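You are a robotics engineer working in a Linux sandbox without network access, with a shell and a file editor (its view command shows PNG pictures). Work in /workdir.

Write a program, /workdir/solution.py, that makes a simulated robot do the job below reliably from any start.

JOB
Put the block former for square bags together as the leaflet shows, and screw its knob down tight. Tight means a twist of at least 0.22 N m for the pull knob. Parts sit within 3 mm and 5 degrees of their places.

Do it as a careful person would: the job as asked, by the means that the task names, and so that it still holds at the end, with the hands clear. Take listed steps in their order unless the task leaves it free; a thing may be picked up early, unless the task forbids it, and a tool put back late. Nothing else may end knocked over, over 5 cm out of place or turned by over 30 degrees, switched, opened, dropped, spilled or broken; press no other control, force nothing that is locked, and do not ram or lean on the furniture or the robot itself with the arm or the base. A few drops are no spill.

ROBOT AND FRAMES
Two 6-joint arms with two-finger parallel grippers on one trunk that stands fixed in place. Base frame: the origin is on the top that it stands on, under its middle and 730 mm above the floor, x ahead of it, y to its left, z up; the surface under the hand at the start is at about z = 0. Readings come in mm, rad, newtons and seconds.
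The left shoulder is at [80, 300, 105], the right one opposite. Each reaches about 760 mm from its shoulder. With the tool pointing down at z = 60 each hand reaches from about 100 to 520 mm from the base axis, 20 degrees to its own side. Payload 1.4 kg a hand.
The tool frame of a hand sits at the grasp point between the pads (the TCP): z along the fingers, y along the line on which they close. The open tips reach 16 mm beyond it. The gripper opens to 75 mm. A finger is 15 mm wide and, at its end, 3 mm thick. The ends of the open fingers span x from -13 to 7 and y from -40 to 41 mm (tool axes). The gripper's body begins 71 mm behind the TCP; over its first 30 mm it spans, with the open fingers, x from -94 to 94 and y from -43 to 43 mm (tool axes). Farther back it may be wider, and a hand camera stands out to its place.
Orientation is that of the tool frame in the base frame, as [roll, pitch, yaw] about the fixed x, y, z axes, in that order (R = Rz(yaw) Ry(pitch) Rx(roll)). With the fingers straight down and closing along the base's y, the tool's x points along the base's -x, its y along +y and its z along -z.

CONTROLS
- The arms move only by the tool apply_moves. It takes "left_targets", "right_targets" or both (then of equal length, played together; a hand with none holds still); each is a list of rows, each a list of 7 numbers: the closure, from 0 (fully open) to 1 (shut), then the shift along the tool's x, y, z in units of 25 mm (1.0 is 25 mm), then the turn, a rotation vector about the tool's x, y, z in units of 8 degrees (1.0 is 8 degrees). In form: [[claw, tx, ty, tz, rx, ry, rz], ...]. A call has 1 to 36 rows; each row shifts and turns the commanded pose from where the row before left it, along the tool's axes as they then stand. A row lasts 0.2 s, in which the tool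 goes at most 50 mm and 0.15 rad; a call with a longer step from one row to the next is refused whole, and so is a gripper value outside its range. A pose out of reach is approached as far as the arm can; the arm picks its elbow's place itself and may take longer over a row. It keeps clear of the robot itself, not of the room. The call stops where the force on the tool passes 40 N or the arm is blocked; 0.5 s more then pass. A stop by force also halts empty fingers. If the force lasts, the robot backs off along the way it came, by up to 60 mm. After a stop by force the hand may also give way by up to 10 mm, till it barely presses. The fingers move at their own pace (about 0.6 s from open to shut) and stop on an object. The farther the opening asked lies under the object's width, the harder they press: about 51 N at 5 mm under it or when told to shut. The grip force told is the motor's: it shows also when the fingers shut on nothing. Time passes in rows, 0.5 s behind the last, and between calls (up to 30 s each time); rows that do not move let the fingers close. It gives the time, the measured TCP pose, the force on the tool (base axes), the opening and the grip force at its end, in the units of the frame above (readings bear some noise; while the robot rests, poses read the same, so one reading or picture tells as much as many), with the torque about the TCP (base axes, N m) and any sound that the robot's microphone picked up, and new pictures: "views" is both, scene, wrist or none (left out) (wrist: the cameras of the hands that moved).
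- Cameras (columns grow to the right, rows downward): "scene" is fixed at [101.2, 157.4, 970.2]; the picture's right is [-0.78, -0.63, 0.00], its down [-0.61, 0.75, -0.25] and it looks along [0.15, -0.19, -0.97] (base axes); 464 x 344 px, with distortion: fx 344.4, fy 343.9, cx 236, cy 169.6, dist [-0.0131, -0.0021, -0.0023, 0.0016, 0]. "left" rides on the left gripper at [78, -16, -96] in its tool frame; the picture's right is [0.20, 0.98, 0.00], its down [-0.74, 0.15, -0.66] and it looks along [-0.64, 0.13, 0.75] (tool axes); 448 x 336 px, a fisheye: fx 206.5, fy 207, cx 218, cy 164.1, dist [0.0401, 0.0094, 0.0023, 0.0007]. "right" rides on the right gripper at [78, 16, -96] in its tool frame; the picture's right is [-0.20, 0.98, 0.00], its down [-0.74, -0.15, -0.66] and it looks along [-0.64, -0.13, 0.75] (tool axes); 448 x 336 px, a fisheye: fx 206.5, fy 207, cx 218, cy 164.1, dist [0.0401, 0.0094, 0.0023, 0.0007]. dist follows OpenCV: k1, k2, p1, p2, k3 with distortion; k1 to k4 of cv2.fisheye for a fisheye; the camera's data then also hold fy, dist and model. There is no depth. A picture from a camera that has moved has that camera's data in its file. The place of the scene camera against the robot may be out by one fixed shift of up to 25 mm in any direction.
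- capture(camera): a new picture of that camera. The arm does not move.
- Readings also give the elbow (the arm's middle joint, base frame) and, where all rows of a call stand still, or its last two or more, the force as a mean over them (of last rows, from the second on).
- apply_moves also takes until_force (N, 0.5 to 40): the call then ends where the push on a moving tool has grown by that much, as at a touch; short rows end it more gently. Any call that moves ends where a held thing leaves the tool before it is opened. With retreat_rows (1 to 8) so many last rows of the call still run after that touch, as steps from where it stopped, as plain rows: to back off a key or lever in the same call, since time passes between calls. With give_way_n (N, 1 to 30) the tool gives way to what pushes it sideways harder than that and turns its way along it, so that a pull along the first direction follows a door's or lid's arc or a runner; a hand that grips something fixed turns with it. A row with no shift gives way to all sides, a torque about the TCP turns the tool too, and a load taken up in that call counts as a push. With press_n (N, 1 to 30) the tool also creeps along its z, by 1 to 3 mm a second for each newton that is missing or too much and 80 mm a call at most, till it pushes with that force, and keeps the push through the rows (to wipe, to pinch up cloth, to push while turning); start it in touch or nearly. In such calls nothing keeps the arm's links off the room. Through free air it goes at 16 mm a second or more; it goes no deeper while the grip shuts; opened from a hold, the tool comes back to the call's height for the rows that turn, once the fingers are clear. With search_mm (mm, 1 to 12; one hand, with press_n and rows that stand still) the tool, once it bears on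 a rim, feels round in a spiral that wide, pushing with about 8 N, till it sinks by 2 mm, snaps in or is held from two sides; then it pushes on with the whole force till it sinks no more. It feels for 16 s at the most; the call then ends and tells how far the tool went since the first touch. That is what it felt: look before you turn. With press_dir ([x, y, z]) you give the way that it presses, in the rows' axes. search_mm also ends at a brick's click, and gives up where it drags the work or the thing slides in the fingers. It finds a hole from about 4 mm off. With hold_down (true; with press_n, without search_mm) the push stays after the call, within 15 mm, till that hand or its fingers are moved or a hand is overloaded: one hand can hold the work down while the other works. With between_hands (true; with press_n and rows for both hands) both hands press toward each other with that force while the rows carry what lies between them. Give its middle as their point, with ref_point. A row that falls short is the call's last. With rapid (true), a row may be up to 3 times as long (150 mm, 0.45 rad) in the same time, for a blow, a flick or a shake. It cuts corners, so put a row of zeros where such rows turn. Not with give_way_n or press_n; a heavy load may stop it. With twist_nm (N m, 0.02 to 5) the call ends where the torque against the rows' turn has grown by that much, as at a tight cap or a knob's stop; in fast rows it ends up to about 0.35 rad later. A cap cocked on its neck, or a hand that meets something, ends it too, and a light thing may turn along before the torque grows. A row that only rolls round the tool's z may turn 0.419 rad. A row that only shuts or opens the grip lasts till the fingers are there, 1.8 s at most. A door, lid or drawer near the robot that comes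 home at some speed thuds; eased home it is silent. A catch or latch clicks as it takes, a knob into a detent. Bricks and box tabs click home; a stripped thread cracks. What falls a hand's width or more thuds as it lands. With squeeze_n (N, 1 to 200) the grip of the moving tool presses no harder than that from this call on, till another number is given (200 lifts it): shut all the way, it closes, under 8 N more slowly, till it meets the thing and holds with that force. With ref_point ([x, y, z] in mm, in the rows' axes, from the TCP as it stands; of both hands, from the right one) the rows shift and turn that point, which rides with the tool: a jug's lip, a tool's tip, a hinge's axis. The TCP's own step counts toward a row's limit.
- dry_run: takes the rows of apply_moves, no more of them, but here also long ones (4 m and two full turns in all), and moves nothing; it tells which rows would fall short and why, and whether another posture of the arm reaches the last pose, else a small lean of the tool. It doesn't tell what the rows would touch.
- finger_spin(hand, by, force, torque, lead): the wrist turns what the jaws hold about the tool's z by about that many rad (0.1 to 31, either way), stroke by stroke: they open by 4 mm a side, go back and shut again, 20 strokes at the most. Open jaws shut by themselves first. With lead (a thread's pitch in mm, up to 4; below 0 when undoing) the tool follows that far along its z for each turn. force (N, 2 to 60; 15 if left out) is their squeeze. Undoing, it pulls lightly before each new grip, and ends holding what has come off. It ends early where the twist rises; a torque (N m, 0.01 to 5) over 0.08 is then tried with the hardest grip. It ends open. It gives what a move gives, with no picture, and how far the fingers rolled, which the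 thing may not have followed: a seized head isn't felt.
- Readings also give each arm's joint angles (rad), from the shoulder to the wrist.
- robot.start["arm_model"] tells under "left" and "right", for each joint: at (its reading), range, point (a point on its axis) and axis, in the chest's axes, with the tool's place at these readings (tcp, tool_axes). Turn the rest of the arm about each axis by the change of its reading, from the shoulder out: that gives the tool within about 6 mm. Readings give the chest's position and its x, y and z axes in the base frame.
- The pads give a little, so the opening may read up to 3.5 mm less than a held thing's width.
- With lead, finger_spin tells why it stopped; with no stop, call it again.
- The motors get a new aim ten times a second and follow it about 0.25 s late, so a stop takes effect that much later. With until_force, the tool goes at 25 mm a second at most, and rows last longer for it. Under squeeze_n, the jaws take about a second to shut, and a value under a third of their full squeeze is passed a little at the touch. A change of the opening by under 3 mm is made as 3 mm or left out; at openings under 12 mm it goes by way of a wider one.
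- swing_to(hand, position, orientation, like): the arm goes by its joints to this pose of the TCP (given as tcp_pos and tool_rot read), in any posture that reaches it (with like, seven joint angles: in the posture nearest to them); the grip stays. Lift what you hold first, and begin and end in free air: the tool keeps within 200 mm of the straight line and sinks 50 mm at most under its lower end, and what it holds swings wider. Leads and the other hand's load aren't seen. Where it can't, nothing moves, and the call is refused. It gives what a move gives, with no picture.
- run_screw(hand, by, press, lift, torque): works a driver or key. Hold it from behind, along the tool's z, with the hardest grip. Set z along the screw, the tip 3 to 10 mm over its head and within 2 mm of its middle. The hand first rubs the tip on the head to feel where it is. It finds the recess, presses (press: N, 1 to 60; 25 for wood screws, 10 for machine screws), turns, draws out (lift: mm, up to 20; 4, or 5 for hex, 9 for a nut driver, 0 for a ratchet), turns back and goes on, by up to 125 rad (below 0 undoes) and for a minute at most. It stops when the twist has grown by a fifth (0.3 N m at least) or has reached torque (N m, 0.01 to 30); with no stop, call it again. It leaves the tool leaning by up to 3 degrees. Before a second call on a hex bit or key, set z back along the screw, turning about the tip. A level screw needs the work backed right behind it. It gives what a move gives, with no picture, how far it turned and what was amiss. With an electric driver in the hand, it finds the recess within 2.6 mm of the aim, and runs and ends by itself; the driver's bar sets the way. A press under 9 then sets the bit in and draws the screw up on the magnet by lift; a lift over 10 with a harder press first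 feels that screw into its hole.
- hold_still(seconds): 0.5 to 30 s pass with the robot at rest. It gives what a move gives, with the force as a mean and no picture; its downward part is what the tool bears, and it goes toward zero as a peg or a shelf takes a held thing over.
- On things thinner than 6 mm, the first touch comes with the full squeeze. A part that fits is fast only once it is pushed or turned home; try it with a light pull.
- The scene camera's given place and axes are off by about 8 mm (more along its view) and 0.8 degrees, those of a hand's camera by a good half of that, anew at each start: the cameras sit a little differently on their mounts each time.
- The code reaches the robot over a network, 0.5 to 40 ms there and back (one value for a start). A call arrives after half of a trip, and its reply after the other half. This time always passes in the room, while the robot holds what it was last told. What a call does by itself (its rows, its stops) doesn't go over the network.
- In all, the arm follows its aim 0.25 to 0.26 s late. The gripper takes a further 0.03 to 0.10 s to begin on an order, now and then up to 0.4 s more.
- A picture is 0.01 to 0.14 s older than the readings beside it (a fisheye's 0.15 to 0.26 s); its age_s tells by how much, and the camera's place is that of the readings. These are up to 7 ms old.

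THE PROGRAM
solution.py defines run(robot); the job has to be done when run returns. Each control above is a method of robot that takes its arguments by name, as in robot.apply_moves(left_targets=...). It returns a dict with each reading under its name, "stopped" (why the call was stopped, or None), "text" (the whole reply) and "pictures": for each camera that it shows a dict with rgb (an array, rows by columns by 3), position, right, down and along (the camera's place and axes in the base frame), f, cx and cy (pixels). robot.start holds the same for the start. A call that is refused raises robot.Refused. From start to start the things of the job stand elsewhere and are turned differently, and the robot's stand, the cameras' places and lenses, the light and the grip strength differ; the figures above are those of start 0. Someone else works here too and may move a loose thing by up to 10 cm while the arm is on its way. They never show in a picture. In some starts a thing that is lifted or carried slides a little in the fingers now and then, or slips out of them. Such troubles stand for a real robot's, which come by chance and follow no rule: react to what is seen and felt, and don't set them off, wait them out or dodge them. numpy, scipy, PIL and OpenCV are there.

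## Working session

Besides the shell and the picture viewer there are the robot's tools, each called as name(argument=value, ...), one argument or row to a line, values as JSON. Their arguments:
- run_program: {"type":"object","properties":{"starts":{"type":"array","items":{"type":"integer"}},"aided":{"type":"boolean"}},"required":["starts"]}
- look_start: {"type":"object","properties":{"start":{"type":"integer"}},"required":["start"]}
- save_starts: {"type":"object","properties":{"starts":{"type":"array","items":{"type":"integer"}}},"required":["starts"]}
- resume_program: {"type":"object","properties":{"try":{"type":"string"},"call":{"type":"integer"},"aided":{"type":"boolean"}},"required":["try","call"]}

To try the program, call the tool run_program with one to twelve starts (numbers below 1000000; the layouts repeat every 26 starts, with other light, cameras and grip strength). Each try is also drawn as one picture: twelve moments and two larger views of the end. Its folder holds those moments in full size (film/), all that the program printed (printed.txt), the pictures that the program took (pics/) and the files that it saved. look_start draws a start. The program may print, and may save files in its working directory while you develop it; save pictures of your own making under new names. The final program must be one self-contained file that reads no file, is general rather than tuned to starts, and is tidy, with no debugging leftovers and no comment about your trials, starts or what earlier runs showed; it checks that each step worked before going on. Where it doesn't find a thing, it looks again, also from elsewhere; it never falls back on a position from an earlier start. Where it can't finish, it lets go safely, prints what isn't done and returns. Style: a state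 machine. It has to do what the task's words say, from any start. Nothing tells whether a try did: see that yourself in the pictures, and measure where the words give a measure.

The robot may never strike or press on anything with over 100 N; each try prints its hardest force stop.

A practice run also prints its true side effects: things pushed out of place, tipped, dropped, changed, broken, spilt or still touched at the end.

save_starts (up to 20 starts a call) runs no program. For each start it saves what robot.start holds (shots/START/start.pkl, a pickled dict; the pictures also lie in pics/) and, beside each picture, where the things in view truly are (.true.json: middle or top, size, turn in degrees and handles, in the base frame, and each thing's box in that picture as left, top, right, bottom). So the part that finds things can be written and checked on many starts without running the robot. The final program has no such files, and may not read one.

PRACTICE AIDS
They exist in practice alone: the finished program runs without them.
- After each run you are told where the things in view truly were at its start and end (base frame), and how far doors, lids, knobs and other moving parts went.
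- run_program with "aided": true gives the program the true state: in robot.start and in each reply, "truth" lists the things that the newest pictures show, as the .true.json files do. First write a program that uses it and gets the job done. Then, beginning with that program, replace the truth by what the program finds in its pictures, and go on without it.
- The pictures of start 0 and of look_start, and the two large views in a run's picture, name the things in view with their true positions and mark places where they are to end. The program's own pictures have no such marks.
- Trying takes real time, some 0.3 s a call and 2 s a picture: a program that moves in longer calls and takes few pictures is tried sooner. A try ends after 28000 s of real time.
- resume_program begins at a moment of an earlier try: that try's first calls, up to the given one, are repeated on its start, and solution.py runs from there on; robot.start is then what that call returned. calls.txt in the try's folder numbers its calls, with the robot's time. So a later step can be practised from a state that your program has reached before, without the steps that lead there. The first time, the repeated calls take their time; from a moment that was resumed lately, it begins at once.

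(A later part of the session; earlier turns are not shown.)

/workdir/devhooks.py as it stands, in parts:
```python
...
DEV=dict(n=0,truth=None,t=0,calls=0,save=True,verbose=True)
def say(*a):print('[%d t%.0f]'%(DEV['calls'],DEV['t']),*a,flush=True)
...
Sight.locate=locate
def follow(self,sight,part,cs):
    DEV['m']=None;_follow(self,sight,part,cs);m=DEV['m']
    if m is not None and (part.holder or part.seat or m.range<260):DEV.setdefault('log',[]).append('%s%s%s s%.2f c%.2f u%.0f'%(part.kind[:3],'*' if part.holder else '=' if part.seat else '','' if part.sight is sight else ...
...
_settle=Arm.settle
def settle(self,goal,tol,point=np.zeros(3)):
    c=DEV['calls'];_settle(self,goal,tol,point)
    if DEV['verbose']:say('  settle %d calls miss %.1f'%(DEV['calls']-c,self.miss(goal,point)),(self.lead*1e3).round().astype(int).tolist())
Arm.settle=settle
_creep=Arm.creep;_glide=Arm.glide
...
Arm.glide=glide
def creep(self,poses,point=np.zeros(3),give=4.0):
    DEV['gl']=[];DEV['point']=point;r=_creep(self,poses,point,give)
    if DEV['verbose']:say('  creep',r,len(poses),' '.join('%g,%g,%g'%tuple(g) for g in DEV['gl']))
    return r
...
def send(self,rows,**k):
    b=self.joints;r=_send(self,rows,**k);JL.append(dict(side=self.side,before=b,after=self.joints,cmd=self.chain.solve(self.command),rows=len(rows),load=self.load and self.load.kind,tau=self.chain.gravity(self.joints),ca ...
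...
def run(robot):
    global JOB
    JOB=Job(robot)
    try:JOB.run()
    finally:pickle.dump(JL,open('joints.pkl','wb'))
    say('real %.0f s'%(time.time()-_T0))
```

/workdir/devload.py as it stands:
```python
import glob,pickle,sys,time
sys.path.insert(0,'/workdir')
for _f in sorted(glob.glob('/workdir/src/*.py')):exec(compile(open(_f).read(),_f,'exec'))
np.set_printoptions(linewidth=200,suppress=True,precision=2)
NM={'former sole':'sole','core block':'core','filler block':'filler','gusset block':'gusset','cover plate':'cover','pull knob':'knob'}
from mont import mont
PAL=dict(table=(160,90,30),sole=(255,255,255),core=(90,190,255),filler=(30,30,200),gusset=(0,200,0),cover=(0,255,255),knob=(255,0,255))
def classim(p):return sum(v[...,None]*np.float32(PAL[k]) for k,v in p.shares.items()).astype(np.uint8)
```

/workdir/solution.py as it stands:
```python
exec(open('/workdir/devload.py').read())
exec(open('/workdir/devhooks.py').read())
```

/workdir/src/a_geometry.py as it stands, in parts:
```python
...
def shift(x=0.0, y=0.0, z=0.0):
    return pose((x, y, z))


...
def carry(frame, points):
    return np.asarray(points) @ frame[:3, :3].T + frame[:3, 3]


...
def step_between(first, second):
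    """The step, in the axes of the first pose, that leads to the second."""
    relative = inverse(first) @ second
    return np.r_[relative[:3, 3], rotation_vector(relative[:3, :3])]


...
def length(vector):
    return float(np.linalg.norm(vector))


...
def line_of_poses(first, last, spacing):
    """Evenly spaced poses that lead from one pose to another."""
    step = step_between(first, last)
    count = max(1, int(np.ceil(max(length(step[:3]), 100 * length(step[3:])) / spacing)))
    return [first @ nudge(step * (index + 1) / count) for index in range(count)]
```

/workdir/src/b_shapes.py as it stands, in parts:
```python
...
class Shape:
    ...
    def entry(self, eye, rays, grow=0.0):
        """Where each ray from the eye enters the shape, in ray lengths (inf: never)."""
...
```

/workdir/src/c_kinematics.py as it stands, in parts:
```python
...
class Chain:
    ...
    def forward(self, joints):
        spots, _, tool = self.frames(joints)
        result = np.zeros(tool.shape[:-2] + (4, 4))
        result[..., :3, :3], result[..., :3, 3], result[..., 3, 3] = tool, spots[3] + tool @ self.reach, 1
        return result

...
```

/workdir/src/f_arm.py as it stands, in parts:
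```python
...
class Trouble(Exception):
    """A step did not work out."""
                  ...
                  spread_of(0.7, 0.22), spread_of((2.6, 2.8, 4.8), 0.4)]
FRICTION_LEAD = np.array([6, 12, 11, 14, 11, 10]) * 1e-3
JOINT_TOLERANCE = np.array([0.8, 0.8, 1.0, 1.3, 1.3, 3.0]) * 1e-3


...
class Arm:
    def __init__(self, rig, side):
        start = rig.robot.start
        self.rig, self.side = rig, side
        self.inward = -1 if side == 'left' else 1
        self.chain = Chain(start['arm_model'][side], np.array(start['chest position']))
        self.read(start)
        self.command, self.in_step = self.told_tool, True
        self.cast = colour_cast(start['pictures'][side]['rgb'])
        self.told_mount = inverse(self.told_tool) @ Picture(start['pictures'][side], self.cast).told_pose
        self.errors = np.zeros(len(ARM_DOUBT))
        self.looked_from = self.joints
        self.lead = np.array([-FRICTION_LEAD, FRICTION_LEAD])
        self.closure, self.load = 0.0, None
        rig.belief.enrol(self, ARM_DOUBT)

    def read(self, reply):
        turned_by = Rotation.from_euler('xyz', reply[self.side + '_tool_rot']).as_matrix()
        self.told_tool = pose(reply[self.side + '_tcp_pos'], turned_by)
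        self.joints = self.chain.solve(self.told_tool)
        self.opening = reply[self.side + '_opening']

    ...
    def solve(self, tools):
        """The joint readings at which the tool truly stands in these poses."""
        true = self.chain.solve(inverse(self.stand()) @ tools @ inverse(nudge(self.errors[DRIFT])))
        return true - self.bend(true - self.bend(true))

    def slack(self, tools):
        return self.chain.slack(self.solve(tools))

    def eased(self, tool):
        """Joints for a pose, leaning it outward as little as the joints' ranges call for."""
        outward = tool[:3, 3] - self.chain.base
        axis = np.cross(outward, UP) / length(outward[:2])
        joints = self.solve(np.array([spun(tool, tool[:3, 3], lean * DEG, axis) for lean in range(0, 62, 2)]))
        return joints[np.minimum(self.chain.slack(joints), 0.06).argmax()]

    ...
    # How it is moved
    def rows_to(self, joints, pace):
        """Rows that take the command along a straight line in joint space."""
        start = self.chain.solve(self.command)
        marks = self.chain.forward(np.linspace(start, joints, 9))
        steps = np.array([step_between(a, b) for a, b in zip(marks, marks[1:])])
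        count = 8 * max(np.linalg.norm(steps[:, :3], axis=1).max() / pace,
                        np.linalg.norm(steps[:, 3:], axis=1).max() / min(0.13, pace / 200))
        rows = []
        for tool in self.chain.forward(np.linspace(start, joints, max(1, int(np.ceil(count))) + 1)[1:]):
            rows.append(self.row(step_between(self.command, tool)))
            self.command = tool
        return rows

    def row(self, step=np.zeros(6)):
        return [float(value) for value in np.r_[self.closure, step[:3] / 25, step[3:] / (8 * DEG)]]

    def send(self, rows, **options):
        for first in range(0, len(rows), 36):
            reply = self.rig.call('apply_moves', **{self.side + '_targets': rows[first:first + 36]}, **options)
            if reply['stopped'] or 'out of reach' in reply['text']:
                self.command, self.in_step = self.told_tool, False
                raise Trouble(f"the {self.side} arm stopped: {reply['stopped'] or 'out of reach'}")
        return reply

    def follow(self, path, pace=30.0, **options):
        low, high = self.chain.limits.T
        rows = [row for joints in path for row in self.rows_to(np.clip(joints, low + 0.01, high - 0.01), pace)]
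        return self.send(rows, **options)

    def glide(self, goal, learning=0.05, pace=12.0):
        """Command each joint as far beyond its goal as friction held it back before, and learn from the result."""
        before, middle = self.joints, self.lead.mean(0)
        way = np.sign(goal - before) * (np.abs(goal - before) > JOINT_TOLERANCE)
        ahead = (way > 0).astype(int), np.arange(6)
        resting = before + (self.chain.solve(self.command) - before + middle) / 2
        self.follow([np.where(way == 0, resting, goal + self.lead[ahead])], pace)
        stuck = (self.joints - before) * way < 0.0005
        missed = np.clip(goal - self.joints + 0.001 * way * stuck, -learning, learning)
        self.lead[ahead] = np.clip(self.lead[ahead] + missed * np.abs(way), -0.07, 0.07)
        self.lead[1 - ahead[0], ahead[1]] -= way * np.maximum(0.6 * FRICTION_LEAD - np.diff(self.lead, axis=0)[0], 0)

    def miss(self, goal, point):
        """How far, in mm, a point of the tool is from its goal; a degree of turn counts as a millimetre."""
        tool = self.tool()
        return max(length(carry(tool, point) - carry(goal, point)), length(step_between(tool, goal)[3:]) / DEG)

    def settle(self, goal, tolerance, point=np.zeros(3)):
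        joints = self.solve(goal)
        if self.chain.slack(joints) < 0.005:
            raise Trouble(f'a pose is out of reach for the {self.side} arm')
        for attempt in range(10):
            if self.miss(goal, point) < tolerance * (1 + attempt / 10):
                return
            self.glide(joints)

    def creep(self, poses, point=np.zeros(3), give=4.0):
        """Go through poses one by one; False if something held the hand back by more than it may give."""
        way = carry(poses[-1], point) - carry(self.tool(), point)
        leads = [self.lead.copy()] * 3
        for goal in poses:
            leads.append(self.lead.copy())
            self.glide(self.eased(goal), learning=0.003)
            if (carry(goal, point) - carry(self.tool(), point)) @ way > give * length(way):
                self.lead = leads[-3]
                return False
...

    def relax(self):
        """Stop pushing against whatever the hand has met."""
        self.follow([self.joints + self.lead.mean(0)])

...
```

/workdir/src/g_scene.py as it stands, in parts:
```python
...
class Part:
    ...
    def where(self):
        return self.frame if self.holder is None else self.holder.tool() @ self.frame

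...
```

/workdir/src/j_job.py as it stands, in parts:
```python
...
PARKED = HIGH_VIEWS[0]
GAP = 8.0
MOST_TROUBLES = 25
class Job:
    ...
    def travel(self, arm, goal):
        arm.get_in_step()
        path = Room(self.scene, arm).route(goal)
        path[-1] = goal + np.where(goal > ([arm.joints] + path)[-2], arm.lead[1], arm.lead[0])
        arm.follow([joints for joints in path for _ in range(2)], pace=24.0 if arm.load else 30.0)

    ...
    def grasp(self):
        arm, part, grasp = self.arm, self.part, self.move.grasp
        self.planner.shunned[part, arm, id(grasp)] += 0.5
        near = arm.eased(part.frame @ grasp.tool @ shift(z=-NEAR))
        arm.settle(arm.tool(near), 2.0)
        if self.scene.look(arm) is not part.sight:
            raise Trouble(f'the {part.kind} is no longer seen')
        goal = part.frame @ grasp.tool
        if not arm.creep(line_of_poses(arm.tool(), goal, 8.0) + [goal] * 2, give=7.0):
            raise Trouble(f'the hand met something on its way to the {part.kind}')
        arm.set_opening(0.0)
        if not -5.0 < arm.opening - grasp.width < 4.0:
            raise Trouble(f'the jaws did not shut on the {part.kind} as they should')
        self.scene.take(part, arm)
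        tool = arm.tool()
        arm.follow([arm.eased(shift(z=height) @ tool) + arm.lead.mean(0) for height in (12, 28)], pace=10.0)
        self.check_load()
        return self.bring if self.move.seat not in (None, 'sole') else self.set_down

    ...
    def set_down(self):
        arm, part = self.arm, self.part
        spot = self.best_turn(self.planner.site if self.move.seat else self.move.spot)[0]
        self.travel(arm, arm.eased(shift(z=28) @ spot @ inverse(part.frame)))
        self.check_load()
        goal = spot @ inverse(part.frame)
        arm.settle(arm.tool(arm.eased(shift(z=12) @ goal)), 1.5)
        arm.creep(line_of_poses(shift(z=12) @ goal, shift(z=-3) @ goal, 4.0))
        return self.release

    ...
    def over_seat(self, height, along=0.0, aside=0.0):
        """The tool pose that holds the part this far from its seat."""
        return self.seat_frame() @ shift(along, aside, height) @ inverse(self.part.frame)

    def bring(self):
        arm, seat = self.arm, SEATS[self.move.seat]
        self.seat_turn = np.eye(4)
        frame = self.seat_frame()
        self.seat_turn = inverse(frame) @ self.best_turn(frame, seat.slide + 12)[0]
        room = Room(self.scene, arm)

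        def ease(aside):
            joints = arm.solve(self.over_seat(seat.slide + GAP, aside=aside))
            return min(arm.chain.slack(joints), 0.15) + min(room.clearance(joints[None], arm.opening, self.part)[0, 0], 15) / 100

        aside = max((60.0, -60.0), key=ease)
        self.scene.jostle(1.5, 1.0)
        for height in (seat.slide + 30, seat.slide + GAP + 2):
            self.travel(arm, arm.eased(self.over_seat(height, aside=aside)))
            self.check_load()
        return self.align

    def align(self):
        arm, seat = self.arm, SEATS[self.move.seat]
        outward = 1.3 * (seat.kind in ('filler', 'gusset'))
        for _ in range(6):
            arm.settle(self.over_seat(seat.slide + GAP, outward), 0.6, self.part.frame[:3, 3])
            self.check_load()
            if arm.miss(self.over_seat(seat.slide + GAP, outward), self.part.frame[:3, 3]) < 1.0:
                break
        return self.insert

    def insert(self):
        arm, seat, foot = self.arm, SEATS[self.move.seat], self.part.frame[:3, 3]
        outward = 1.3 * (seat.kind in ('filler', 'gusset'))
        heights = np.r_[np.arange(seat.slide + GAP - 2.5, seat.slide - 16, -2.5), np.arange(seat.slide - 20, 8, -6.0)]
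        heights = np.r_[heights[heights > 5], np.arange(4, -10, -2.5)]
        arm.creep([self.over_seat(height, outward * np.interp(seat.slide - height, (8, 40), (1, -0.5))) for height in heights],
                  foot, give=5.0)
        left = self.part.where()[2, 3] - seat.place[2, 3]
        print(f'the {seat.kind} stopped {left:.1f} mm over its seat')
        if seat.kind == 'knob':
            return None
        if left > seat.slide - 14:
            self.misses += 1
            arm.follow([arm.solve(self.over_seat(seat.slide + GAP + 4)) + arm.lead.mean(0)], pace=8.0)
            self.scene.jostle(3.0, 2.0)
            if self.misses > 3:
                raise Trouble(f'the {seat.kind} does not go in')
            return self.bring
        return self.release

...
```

```bash
cd /workdir && python - <<'E'
s=open('src/f_arm.py').read()
s=s.replace("FRICTION_LEAD = np.array([6, 12, 11, 14, 11, 10]) * 1e-3\nJOINT_TOLERANCE = np.array([0.8, 0.8, 1.0, 1.3, 1.3, 3.0]) * 1e-3\n",
"""# Per joint, in rad: how far the command has to lead it either way, the least move that it makes
# cleanly, and the error that is not worth a move; then by how many rows it trails the shoulder
FRICTION_LEAD = np.array([[-5, -13, -20, -14, -12, -9], [5, 11, 7, 10, 12, 9]]) * 1e-3
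RUN_UP = np.array([14, 14, 25, 25, 20, 20]) * 1e-3
JOINT_TOLERANCE = np.array([1.0, 1.5, 1.5, 1.5, 1.5, 5.0]) * 1e-3
SLOWNESS = np.array([0, 0, 0, 0.5, 0.4, 0.4])
""")
s=s.replace("        self.command, self.in_step = self.told_tool, True\n        self.cast","        self.command, self.in_step = self.told_tool, False\n        self.cast")
s=s.replace("        self.lead = np.array([-FRICTION_LEAD, FRICTION_LEAD])\n","        self.leads = collections.defaultdict(FRICTION_LEAD.copy)\n")
old=s[s.index("    def rows_to("):s.index("    def row(")]
new='''    @property
    def lead(self):
        return self.leads[self.load and self.load.kind]

    def lead_for(self, way):
        return np.where(way > 0, self.lead[1], self.lead[0])

    def waypoints(self, start, end, pace):
        """A straight line in joint space, cut into rows."""
        marks = self.chain.forward(np.linspace(start, end, 9))
        steps = np.array([step_between(a, b) for a, b in zip(marks, marks[1:])])
        count = 8 * max(np.linalg.norm(steps[:, :3], axis=1).max() / pace,
                        np.linalg.norm(steps[:, 3:], axis=1).max() / min(0.12, pace / 200))
        return list(np.linspace(start, end, max(1, int(np.ceil(count))) + 1)[1:])

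'''
s=s.replace(old,new)
old=s[s.index("    def follow("):s.index("    def relax(")]
new='''    def follow(self, path, pace=30.0, **options):
        """Take the command through these joint angles, with the slow wrist joints a little ahead."""
        marks = [self.chain.solve(self.command)]
        for joints in path + path[-1:]:
            marks += self.waypoints(marks[-1], joints, pace)
        ahead = marks[1:] + SLOWNESS * np.clip(np.diff(marks, axis=0), -0.03, 0.03)
        low, high = self.chain.limits.T
        rows = []
        for tool in self.chain.forward(np.clip(ahead, low + 0.01, high - 0.01)):
            rows.append(self.row(step_between(self.command, tool)))
            self.command = tool
        return self.send(rows, **options)

    def glide(self, goal, way, learning, pace, run_up=None):
        """Command each joint as far beyond its goal as friction held it back before; way 0 leaves it at rest."""
        resting = (self.chain.solve(self.command) + self.joints + self.lead.mean(0)) / 2
        path = [] if run_up is None else [goal - run_up + self.lead_for(-way)] * 2 + [goal - run_up + self.lead_for(way)]
        self.follow([np.where(way == 0, resting, joints) for joints in path + [goal + self.lead_for(way)]], pace)
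        self.lead[(way > 0).astype(int), np.arange(6)] += np.clip(goal - self.joints, -learning, learning) * (way != 0)
        np.clip(self.lead, FRICTION_LEAD - 0.03, FRICTION_LEAD + 0.03, out=self.lead)

    def miss(self, goal, point):
        """How far, in mm, a point of the tool is from its goal; height and turn count for less."""
        tool = self.tool()
        off = carry(tool, point) - carry(goal, point)
        return max(length(off[:2]), abs(off[2]) / 2, length(step_between(tool, goal)[3:]) / DEG / 1.5)

    def settle(self, goal, tolerance, point):
        """Come down to a pose exactly: joints stick, so each try repeats the same short run from above."""
        joints = self.solve(goal)
        if self.chain.slack(joints) < 0.005:
            raise Trouble(f'a pose is out of reach for the {self.side} arm')
        run_up = 4 * (joints - self.solve(shift(z=2.5) @ goal))
        way = np.where(run_up < 0, -1, 1)
        for attempt in range(9):
            if self.miss(goal, point) < tolerance * (1 + attempt / 8):
                return
            wrong = np.abs(joints - self.joints) > JOINT_TOLERANCE
            wrong[1:4] = True
            self.glide(joints, way * wrong, 0.02, 6.0, way * np.maximum(np.abs(run_up), RUN_UP))

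    def creep(self, poses, point=np.zeros(3), give=np.inf, learning=0.004, pace=6.0):
        """Go through poses one by one; False if something held the hand back by more than it may give."""
        course = carry(poses[-1], point) - carry(self.tool(), point)
        before = self.joints
        for goal in poses:
            joints = self.eased(goal)
            step, error = joints - before, joints - self.joints
            way = np.where(np.abs(step) > 0.005, np.sign(step), np.sign(error) * (np.abs(error) > 0.005))
            self.glide(joints, way, learning, pace)
            before = joints
            if (carry(goal, point) - carry(self.tool(), point)) @ course > give * length(course):
                return False
        return True

'''
s=s.replace(old,new)
open('src/f_arm.py','w').write(s)

s=open('src/j_job.py').read()
s=s.replace("path[-1] = goal + np.where(goal > ([arm.joints] + path)[-2], arm.lead[1], arm.lead[0])","path[-1] = goal + arm.lead_for(goal - ([arm.joints] + path)[-2])")
s=s.replace("""        near = arm.eased(part.frame @ grasp.tool @ shift(z=-NEAR))
        arm.settle(arm.tool(near), 2.0)
""","""        arm.creep([part.frame @ grasp.tool @ shift(z=-back) for back in (NEAR + 15, NEAR)], pace=10.0)
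""")
s=s.replace("if not arm.creep(line_of_poses(arm.tool(), goal, 8.0) + [goal] * 2, give=7.0):","if not arm.creep([goal @ shift(z=-back) for back in (26, 15, 6, 0)], give=7.0):")
s=s.replace("arm.follow([arm.eased(shift(z=height) @ tool) + arm.lead.mean(0) for height in (12, 28)], pace=10.0)","arm.creep([shift(z=height) @ tool for height in (14, 28)], learning=0.01, pace=8.0)")
s=s.replace("""        arm.settle(arm.tool(arm.eased(shift(z=12) @ goal)), 1.5)
        arm.creep(line_of_poses(shift(z=12) @ goal, shift(z=-3) @ goal, 4.0))
""","""        arm.creep([shift(z=height) @ goal for height in (16, 9, 3)], learning=0.008)
        arm.creep([shift(z=-3) @ goal], learning=0.0)
""")
s=s.replace("GAP = 8.0","GAP = 4.0")
s=s.replace("for height in (seat.slide + 30, seat.slide + GAP + 2):","for height in (seat.slide + 30, seat.slide + 12):")
s=s.replace("joints = arm.solve(self.over_seat(seat.slide + GAP, aside=aside))","joints = arm.solve(self.over_seat(seat.slide + 12, aside=aside))")
s=s.replace("""        for _ in range(6):
            arm.settle(self.over_seat(seat.slide + GAP, outward), 0.6""","""        arm.creep([self.over_seat(seat.slide + 14, outward)], pace=14.0)
        for _ in range(6):
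            arm.settle(self.over_seat(seat.slide + GAP, outward), 0.5""")
s=s.replace("self.part.frame[:3, 3]) < 1.0:","self.part.frame[:3, 3]) < 0.8:")
old=s[s.index("        heights = np.r_[np.arange(seat.slide + GAP - 2.5"):s.index("        left = self.part.where()")]
new='''        entry = seat.slide - np.array([2, 7, 12, 18])
        heights = [*entry[entry > 5], *np.arange(entry[-1] - 13, 8, -13.0), 3, -2, -7]
        poses = [self.over_seat(height, outward * np.interp(seat.slide - height, (8, 40), (1, -0.5))) for height in heights]
        lead = arm.lead.copy()
        arm.creep(poses[:4], foot, 4.0, 0.001, 2.0) and arm.creep(poses[4:], foot, 5.0, 0.002)
        arm.lead[:] = lead
'''
s=s.replace(old,new)
s=s.replace("arm.follow([arm.solve(self.over_seat(seat.slide + GAP + 4)) + arm.lead.mean(0)], pace=8.0)","arm.creep([self.over_seat(seat.slide + 14)])")
open('src/j_job.py','w').write(s)

s=open('devhooks.py').read()
s=s.replace("""def settle(self,goal,tol,point=np.zeros(3)):
    c=DEV['calls'];_settle(self,goal,tol,point)
    if DEV['verbose']:say('  settle %d calls miss %.1f'%(DEV['calls']-c,self.miss(goal,point)),(self.lead*1e3).round().astype(int).tolist())""","""def settle(self,goal,tol,point):
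    DEV['gl']=[];DEV['point']=point;_settle(self,goal,tol,point)
    if DEV['verbose']:say('  settle miss %.1f'%self.miss(goal,point),' '.join('%g,%g,%g'%tuple(g) for g in DEV['gl']))""")
s=s.replace("""def creep(self,poses,point=np.zeros(3),give=4.0):
    DEV['gl']=[];DEV['point']=point;r=_creep(self,poses,point,give)""","""def creep(self,poses,point=np.zeros(3),*a,**k):
    DEV['gl']=[];DEV['point']=point;r=_creep(self,poses,point,*a,**k)""")
s=s.replace("say('real %.0f s'%(time.time()-_T0))","say('real %.0f s'%(time.time()-_T0));print(' '*2000)")
open('devhooks.py','w').write(s)
E
python -c "exec(open('solution.py').read())"; grep -n "line_of_poses" src/*.py
```

```text
src/a_geometry.py:93:def line_of_poses(first, last, spacing):
```

run_program(
  starts=[0,2,10],
  aided=true,
)

```text
start 0: the program ran to its end; ended at 567 s after 342 calls; force stops 0; side effects: bf knob is still touched; picture: runs/015_start0/film.png
truly, at the start (base frame, mm): former sole middle [186.0, -58.0, 63.0], turned -83.0 degrees; core block middle [280.0, -177.0, 50.0], turned 150.0 degrees; filler block middle [274.0, 230.0, 50.0], turned 112.0 degrees; gusset block middle [350.0, 202.0, 50.0], turned -175.0 degrees; filler block middle [291.0, -5.0, 50.0], turned 29.0 degrees; gusset block middle [366.0, -283.0, 50.0], turned -76.0 degrees; cover plate middle [475.0, -171.0, 6.0], turned -176.0 degrees; pull knob middle [493.0, 184.0, 18.0], turned 100.0 degrees; banded white bag stack middle [660.0, 510.0, 19.0], turned 2.0 degrees; leaflet middle [661.0, -37.0, 133.0], turned -89.0 degrees
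truly, at the end (base frame, mm): former sole middle [168.0, -4.0, 63.0], turned -91.0 degrees; gusset block middle [169.0, 52.0, 56.0], turned 91.0 degrees; cover plate middle [168.0, -4.0, 112.0], turned -89.0 degrees; pull knob middle [168.0, -3.0, 143.0], turned -3.0 degrees
8.59 u0, sol= FAIL s0.00 c-4.54 u0, fil= FAIL s0.00 c-5.34 u0, gus= FAIL s0.00 c-0.01 u0 est [ 0.1 -0.5 36.9] yaw -33.4 | true [ 1. -1. 37.] yaw 82 tilt 3
[339 t562]   settle miss 0.7 0.7,1.1,-0.2 -0.7,-0.6,-0.3 0.6,-0.8,0.1 0.7,0,-0.3
[340 t563] look 67 l kno* s0.68 c0.66 u0, cov= s0.93 c0.93 u0, gus= s0.81 c0.85 u0 est [ 0.3 -0.6 37.5] yaw -30.8 | true [ 1. -1. 37.] yaw 85 tilt 3
[342 t567]   creep False 4 -0.2,0.4,-0.1 -0.3,0.4,4.4
the knob stopped 7.8 mm over its seat
[342 t567] real 620 s

start 2: the program ran to its end; ended at 555 s after 333 calls; force stops 0; side effects: bf knob is still touched; picture: runs/015_start2/film.png
truly, at the start (base frame, mm): former sole middle [191.0, 156.0, 63.0], turned -27.0 degrees; core block middle [384.0, 253.0, 50.0], turned 25.0 degrees; filler block middle [411.0, 116.0, 50.0], turned 104.0 degrees; gusset block middle [247.0, 298.0, 50.0], turned -151.0 degrees; filler block middle [228.0, -114.0, 50.0], turned -30.0 degrees; gusset block middle [260.0, -285.0, 50.0], turned -116.0 degrees; cover plate middle [359.0, -178.0, 6.0], turned 63.0 degrees; pull knob middle [473.0, 289.0, 18.0], turned 164.0 degrees; leaflet middle [650.0, 63.0, 133.0], turned -84.0 degrees; banded white bag stack middle [660.0, 610.0, 19.0], turned 2.0 degrees
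truly, at the end (base frame, mm): former sole middle [259.0, 70.0, 63.0], turned -74.0 degrees; core block middle [260.0, 71.0, 56.0], turned -73.0 degrees; filler block middle [250.0, 104.0, 56.0], turned 107.0 degrees; gusset block middle [243.0, 125.0, 56.0], turned 108.0 degrees; filler block middle [271.0, 37.0, 56.0], turned -73.0 degrees; gusset block middle [277.0, 18.0, 56.0], turned -73.0 degrees; cover plate middle [260.0, 71.0, 112.0], turned 107.0 degrees; pull knob middle [262.0, 71.0, 143.0], turned -147.0 degrees; leaflet middle [650.0, 63.0, 133.0], turned -84.0 degrees
| true [ 51.2 -27.2  47. ] yaw -75 tilt 4
[327 t545]   creep True 1 -3.1,-0.9,-0.2
[330 t551]   settle miss 0.5 -0.7,-0.8,3.7 -0.5,0.9,-1.6 0.4,-0.2,0.9
[331 t551] look 67 l kno* s0.77 c0.65 u1, cov= s0.89 c0.98 u2, fil= s0.92 c0.84 u2, gus= s0.92 c0.93 u0, cor= s0.93 c0.89 u1, fil= s0.91 c0.83 u1, gus= s0.94 c0.89 u2 est [ 0.4 -0.8 38.2] yaw 59.2 | true [ 0.6 -1.3 37. ] yaw -74 tilt 3
[333 t555]   creep False 4 1.1,-0,1.4 1.3,0.4,5.2
the knob stopped 8.4 mm over its seat
[333 t555] real 591 s

start 10: the program ran to its end; ended at 702 s after 413 calls; force stops 0; side effects: bf knob is still touched; picture: runs/015_start10/film.png
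truly, at the start (base frame, mm): former sole middle [253.0, 30.0, 63.0], turned 70.0 degrees; core block middle [190.0, 113.0, 50.0], turned -149.0 degrees; filler block middle [456.0, 280.0, 50.0], turned 11.0 degrees; gusset block middle [104.0, -82.0, 50.0], turned 155.0 degrees; filler block middle [161.0, -125.0, 50.0], turned -6.0 degrees; gusset block middle [45.0, 137.0, 50.0], turned 1.0 degrees; cover plate middle [337.0, -119.0, 6.0], turned -160.0 degrees; pull knob middle [216.0, 384.0, 18.0], turned -173.0 degrees; leaflet middle [462.0, -261.0, 133.0], turned -134.0 degrees
truly, at the end (base frame, mm): former sole middle [299.0, 33.0, 63.0], turned 88.0 degrees; core block middle [299.0, 33.0, 56.0], turned -91.0 degrees; filler block middle [298.0, -3.0, 56.0], turned -90.0 degrees; gusset block middle [298.0, -25.0, 56.0], turned -90.0 degrees; filler block middle [300.0, 68.0, 56.0], turned 89.0 degrees; gusset block middle [300.0, 89.0, 56.0], turned 89.0 degrees; cover plate middle [298.0, 33.0, 112.0], turned 90.0 degrees; pull knob middle [298.0, 33.0, 142.0], turned 108.0 degrees; leaflet middle [462.0, -261.0, 133.0], turned -134.0 degrees
 | true [-1.  1. 38.] yaw 17 tilt 2
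[409 t696]   settle miss 0.5 0.6,-0.4,-0.6 -0.2,0.7,-0.2 0.4,-0.3,-0.1
[410 t697] look 82 l kno* s0.72 c0.71 u0, cov= s0.94 c0.99 u1, fil= s0.86 c0.84 u0, cor= s0.89 c0.87 u1, gus= s0.85 c0.92 u0, sol= FAIL s0.00 c-36.54 u0, fil= s0.83 c0.83 u1, gus= s0.85 c0.93 u0 est [-0.2 -0.3 37.2] yaw 59.3 | true [-0.1 -0.1 37. ] yaw 17 tilt 1
[413 t702]   creep False 4 -0.1,-0.1,0.3 -1.1,-0.7,3.4 -0.4,-0.5,7.8
the knob stopped 6.0 mm over its seat
[413 t702] real 731 s
```

```bash
cd /workdir && ls && wc -l src/*.py dev*.py && cat src/a_geometry.py src/b_shapes.py
```

```text
__pycache__
cam.py
dev.py
devhooks.py
devload.py
kin.py
kinfit.py
kinfit2.py
meas.py
meas2.py
mont.py
pics
runs
shapes_dev.py
shots
solution.py
src
start0
t_kin.py
tmp
tri.py
    97 src/a_geometry.py
   219 src/b_shapes.py
    95 src/c_kinematics.py
   227 src/d_vision.py
    39 src/e_belief.py
   225 src/f_arm.py
   375 src/g_scene.py
    88 src/h_room.py
   190 src/i_planner.py
   243 src/j_job.py
    63 dev.py
    71 devhooks.py
     8 devload.py
  1940 total
import collections
import functools
import itertools

import cv2
import numpy as np
from scipy.sparse.csgraph import dijkstra
from scipy.spatial import ConvexHull
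from scipy.spatial.distance import cdist
from scipy.spatial.transform import Rotation

# ----------------------------------------------------------------------------
# Rigid poses, as 4 x 4 matrices in mm
# ----------------------------------------------------------------------------
DEG = np.pi / 180
UP = np.array([0.0, 0.0, 1.0])


def rotation(vector):
    angle = np.sqrt(vector[0] ** 2 + vector[1] ** 2 + vector[2] ** 2)
    if angle < 1e-12:
        return np.eye(3)
    x, y, z = np.asarray(vector) / angle
    cross = np.array([[0, -z, y], [z, 0, -x], [-y, x, 0]])
    return np.eye(3) + np.sin(angle) * cross + (1 - np.cos(angle)) * cross @ cross


def rotation_vector(matrix):
    axis = 0.5 * np.array([matrix[2, 1] - matrix[1, 2], matrix[0, 2] - matrix[2, 0],
                           matrix[1, 0] - matrix[0, 1]])
    sine, cosine = np.sqrt(axis @ axis), 0.5 * (np.trace(matrix) - 1)
    if cosine < -0.99:
        return Rotation.from_matrix(matrix).as_rotvec()
    return axis if sine < 1e-9 else axis * np.arctan2(sine, cosine) / sine


def pose(position=(0, 0, 0), matrix=None):
    result = np.eye(4)
    result[:3, 3] = position
    if matrix is not None:
        result[:3, :3] = matrix
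    return result


def shift(x=0.0, y=0.0, z=0.0):
    return pose((x, y, z))


def turn(x=0.0, y=0.0, z=0.0):
    return pose(matrix=rotation((x, y, z)))


def upright(x, y, yaw, z=0.0):
    return pose((x, y, z), rotation((0, 0, yaw)))


def inverse(frame):
    return pose(-frame[:3, :3].T @ frame[:3, 3], frame[:3, :3].T)


def carry(frame, points):
    return np.asarray(points) @ frame[:3, :3].T + frame[:3, 3]


def nudge(step):
    """The pose of a small step: three shifts, then a rotation vector."""
    return pose(step[:3], rotation(step[3:]))


def step_between(first, second):
    """The step, in the axes of the first pose, that leads to the second."""
    relative = inverse(first) @ second
    return np.r_[relative[:3, 3], rotation_vector(relative[:3, :3])]


def yaw_of(frame):
    return np.arctan2(frame[1, 0], frame[0, 0])


def wrap(angle, period=2 * np.pi):
    return (angle + period / 2) % period - period / 2


def length(vector):
    return float(np.linalg.norm(vector))


def spun(frame, centre, angle, axis=UP):
    """The pose after a turn about an axis through a point."""
    return pose(centre) @ pose(matrix=rotation(angle * axis)) @ pose(-centre) @ frame


def line_of_poses(first, last, spacing):
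    """Evenly spaced poses that lead from one pose to another."""
    step = step_between(first, last)
    count = max(1, int(np.ceil(max(length(step[:3]), 100 * length(step[3:])) / spacing)))
    return [first @ nudge(step * (index + 1) / count) for index in range(count)]
# ----------------------------------------------------------------------------
# Shapes: convex pieces to hide things behind, and edges to match in pictures
# ----------------------------------------------------------------------------
def box(low, high):
    """The six planes (outward normal, offset) that bound a box."""
    return np.c_[np.vstack([np.eye(3), -np.eye(3)]), np.r_[-np.asarray(high), low]]


class Shape:
    def __init__(self, pieces, edges=(), spacing=3.0, outline_only=False, boxy=True):
        self.outline_only = outline_only
        self.corners = [np.asarray(piece, float) for piece in pieces]
        self.planes = [np.unique(ConvexHull(c).equations.round(5), axis=0) for c in self.corners]
        every = np.vstack(self.corners)
        self.low, self.high = every.min(0), every.max(0)
        self.boxes = [box(piece.min(0), piece.max(0)) for piece in ([every] if boxy else self.corners)]
        hull = every[ConvexHull(every).vertices]
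        self.skeleton = np.unique(((hull[:, None] + hull[None]) / 2).reshape(-1, 3), axis=0) if len(hull) < 30 else hull
        self.centre = (self.low + self.high) / 2
        self.radius = length(self.high - self.low) / 2
        self.edges = np.asarray(edges, float).reshape(-1, 2, 3)
        points, along, owner = [], [], []
        for index, (start, end) in enumerate(self.edges):
            size = length(end - start)
            count = max(1, round(size / spacing))
            for fraction in (np.arange(count) + 0.5) / count:
                points.append(start + fraction * (end - start))
                along.append((end - start) / size)
                owner.append(index)
        self.points, self.along, self.owner = np.array(points), np.array(along), np.array(owner)

    def entry(self, eye, rays, grow=0.0):
        """Where each ray from the eye enters the shape, in ray lengths (inf: never)."""
        nearest = np.full(len(rays), np.inf)
        for planes in self.planes:
            gap = planes[:, :3] @ eye + planes[:, 3] - grow
            rate = (planes[:, :3] / -(gap[:, None] + 1e-9)) @ rays.T
            facing = gap > 0
            enter = rate[facing].min(0, initial=1e9)
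            hit = (enter > 0) & (enter > rate[~facing].max(0, initial=0))
            nearest[hit] = np.minimum(nearest[hit], 1 / enter[hit])
        return nearest


def at_height(outline, z):
    return [(x, y, z) for x, y in outline]


def prism(outline, bottom, top):
    return at_height(outline, bottom) + at_height(outline, top)


def loop(points, closed=True):
    return list(zip(points, points[1:] + points[:1] if closed else points[1:]))


def risers(outline, bottom, top):
    return list(zip(at_height(outline, bottom), at_height(outline, top)))


def rectangle(x0, x1, y0, y1):
    return [(x0, y0), (x1, y0), (x1, y1), (x0, y1)]


def square(half):
    return rectangle(-half, half, -half, half)


def circle(radius, sides=16):
    return [(radius * np.cos(a), radius * np.sin(a)) for a in np.arange(sides) * 2 * np.pi / sides]


def mirrored(outline):
    return [(x, -y) for x, y in outline]


def prism_edges(outline, bottom, top):
    return loop(at_height(outline, bottom)) + loop(at_height(outline, top)) + risers(outline, bottom, top)


def pierced_slab(half_x, half_y, half_hole, bottom, top):
    """The pieces of a slab with a square hole through its middle."""
    return [prism(outline, bottom, top) for outline in (
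        rectangle(-half_x, -half_hole, -half_y, half_y), rectangle(half_hole, half_x, -half_y, half_y),
        rectangle(-half_x, half_x, -half_y, -half_hole), rectangle(-half_x, half_x, half_hole, half_y))]


def turned(profile, sides):
    """Pieces and edges of a many-sided body, from (radius, height) pairs."""
    rings = [at_height(circle(radius, sides), z) for radius, z in profile]
    edges = [edge for ring in rings for edge in loop(ring)]
    return [sum(rings, [])], edges + [edge for low, high in zip(rings, rings[1:]) for edge in zip(low, high)]


# ----------------------------------------------------------------------------
# The parts of the block former: z up from the foot, x along the row of blocks
# ----------------------------------------------------------------------------
BLOCK_HEIGHT, HALF_WIDTH, HALF_LENGTH = 100.0, 25.0, 69.6
PLATE_HEIGHT, COVER_HEIGHT, STUD_TOP = 6.0, 12.0, 125.0


def tongue(face, side):
    """The piece and the edges of a dovetail tongue with tapered ends."""
    def outline(neck, wide, depth):
        return [(face, -neck), (face + side * depth, -wide), (face + side * depth, wide), (face, neck)]
    full, end = outline(7.0, 10.6, 8.0), outline(5.1, 8.6, 6.1)
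    rings = [at_height(end, 0), at_height(full, 6), at_height(full, BLOCK_HEIGHT - 6), at_height(end, BLOCK_HEIGHT)]
    edges = [edge for ring in rings for edge in loop(ring, False)]
    return sum(rings, []), edges + [edge for low, high in zip(rings, rings[1:]) for edge in zip(low, high)]


def cheeks(face):
    """Half the outline of a grooved face, from its corner inward, and the pieces beside the groove."""
    half = [(face, HALF_WIDTH), (face, 7.8), (face + 8.5, 11.3)]
    cheek = half + [(face + 8.5, HALF_WIDTH)]
    return half, [prism(outline, 0, BLOCK_HEIGHT) for outline in (cheek, mirrored(cheek))]


def core_shape():
    (front, front_edges), (back, back_edges) = tongue(19, 1), tongue(-19, -1)
    edges = front_edges + back_edges + risers(rectangle(-19, 19, -HALF_WIDTH, HALF_WIDTH), 0, BLOCK_HEIGHT)
    side = [(19, 5.1), (19, HALF_WIDTH), (-19, HALF_WIDTH), (-19, 5.1)]
    for z in (0, BLOCK_HEIGHT):
        edges += loop(at_height(side, z), False) + loop(at_height(mirrored(side), z), False)
        edges += loop(at_height(square(6.6), z))
    return Shape(pierced_slab(19, HALF_WIDTH, 6.6, 0, BLOCK_HEIGHT) + [front, back], edges)


def filler_shape():
    (nose, edges), (groove, pieces) = tongue(8, 1), cheeks(-16)
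    half = [(8, 5.1), (8, HALF_WIDTH)] + groove
    for z in (0, BLOCK_HEIGHT):
        edges += loop(at_height(half + mirrored(half)[::-1], z), False)
    edges += risers(half[1:] + mirrored(half[1:]), 0, BLOCK_HEIGHT)
    return Shape(pieces + [nose, prism(rectangle(-7.5, 8, -HALF_WIDTH, HALF_WIDTH), 0, BLOCK_HEIGHT)], edges)


def gusset_shape():
    groove, pieces = cheeks(-13)
    half = [(13, 19), (13, HALF_WIDTH)] + groove
    wing = [(-4.5, 0), (4, 0), (13, 19), (13, HALF_WIDTH), (-4.5, HALF_WIDTH)]
    pieces += [prism(outline, 0, BLOCK_HEIGHT) for outline in (wing, mirrored(wing))]
    return Shape(pieces, prism_edges([(4, 0)] + half + mirrored(half)[::-1], 0, BLOCK_HEIGHT))


def cover_shape():
    edges = prism_edges(rectangle(-HALF_LENGTH, HALF_LENGTH, -HALF_WIDTH, HALF_WIDTH), 0, COVER_HEIGHT)
    edges += loop(at_height(square(6.7), 0)) + loop(at_height(square(6.7), COVER_HEIGHT))
    return Shape(pierced_slab(HALF_LENGTH, HALF_WIDTH, 6.7, 0, COVER_HEIGHT), edges)


def sole_shape():
    plate = rectangle(-HALF_LENGTH, HALF_LENGTH, -HALF_WIDTH, HALF_WIDTH)
    tip = at_height(square(3.8), 115.7)
    pieces = [prism(plate, 0, PLATE_HEIGHT), prism(square(6), PLATE_HEIGHT, 112.7) + tip,
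              prism(circle(4, 8), 115.7, STUD_TOP)]
    return Shape(pieces, prism_edges(plate, 0, PLATE_HEIGHT) + prism_edges(square(6), PLATE_HEIGHT, 112.7), boxy=False)


def knob_shape():
    neck, neck_edges = turned([(11, 0), (11, 13)], 16)
    head, head_edges = turned([(11, 13), (19, 18), (19, 30.5), (15.3, 35)], 12)
    return Shape(neck + head, neck_edges + head_edges, outline_only=True)


# ----------------------------------------------------------------------------
# The hand, in the tool frame
# ----------------------------------------------------------------------------
FULL_OPENING = 75.0
FINGER_FRONT = [(5.8, 2.8, 15.7), (6.2, 5.1, 1.5), (7.1, 7.1, -13.5), (8.3, 14.2, -33.5), (9, 24, -56), (9, 24, -65)]
FINGER_BACK = [(-5.8, 0.7, 16.4), (-19.1, 0.7, 1.2), (-29, 0.7, -13.5), (-41, 0.7, -33.5), (-60, 0.7, -56),
               (-88, 0.7, -65)]


@functools.lru_cache(maxsize=None)
def hand_shape(opening):
    """The fingers and their carriage; the edges are the outline of the fingers' ends."""
    pieces, edges = [prism(rectangle(-94, 10, -52, 52), -92, -65)], []
    for side in (1, -1):
        front, back = [[(x, side * (y + opening / 2), z) for x, y, z in line] for line in (FINGER_FRONT, FINGER_BACK)]
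        inner = [(x - 1.2, b[1], z + 0.7) for (x, _, z), b in zip(front, back)]
        pieces += [front[a:b] + back[a:b] + inner[a:b] for a, b in ((0, 2), (1, 3), (2, 4), (3, 6))]
        edges += loop(front[3::-1] + inner[:1] + back[:3], False)
    return Shape(pieces, edges, spacing=2.0)


SHAPES = {'sole': sole_shape(), 'core': core_shape(), 'filler': filler_shape(), 'gusset': gusset_shape(),
          'cover': cover_shape(), 'knob': knob_shape()}
SYMMETRY = {'sole': np.pi, 'core': np.pi, 'filler': 2 * np.pi, 'gusset': 2 * np.pi, 'cover': np.pi, 'knob': np.pi / 6}


def alike(kind):
    """The turns of a part that leave it as it is."""
    return np.array([turn(z=yaw) for yaw in np.arange(0, 6.28, SYMMETRY[kind])])


def most_like(kind, frame, model):
    """Of the poses that a part's symmetry makes equal, the one turned most like the model."""
    return max(frame @ alike(kind), key=lambda option: (option[:3, :3] * model[:3, :3]).sum())


# The leaflet is a tent whose printed face looks toward its -y
LEAFLET_FRONT, LEAFLET_RIDGE, LEAFLET_HALF = np.array([0, -96.0, 0]), np.array([0, 38.0, 265]), 210.0
LEAFLET_YELLOW = [(-149, 89), (-49, 73), (51, 111), (150, 69)]
LEAFLET = Shape([[np.add(point, (x, 0, 0)) for x in (-LEAFLET_HALF, LEAFLET_HALF)
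                  for point in (LEAFLET_FRONT, LEAFLET_RIDGE, -LEAFLET_FRONT)]])

# Where each part belongs on the sole, in the leaflet's order: the seat that it fits onto, how far
# it slides from first touch to its seat, and its play there (mm along and across the row, degrees)
Seat = collections.namedtuple('Seat', 'kind place anchor slide play')
SEATS = {
    'sole': Seat('sole', np.eye(4), None, 0.0, None),
    'core': Seat('core', shift(z=PLATE_HEIGHT), 'sole', STUD_TOP - PLATE_HEIGHT, (0.5, 0.5, 2.5)),
    'first filler': Seat('filler', upright(35.5, 0, 0, PLATE_HEIGHT), 'core', BLOCK_HEIGHT, (0.6, 0.6, 1.5)),
    'second filler': Seat('filler', upright(-35.5, 0, np.pi, PLATE_HEIGHT), 'core', BLOCK_HEIGHT, (0.6, 0.6, 1.5)),
    'first gusset': Seat('gusset', upright(57, 0, 0, PLATE_HEIGHT), 'first filler', BLOCK_HEIGHT, (0.6, 0.6, 1.5)),
    'second gusset': Seat('gusset', upright(-57, 0, np.pi, PLATE_HEIGHT), 'second filler', BLOCK_HEIGHT, (0.6, 0.6, 1.5)),
    'cover': Seat('cover', shift(z=PLATE_HEIGHT + BLOCK_HEIGHT), 'core', 22.0, (0.7, 0.7, 2.5)),
    'knob': Seat('knob', shift(z=PLATE_HEIGHT + BLOCK_HEIGHT + COVER_HEIGHT), 'cover', 10.0, (0.7, 0.7, 10.0))}
```

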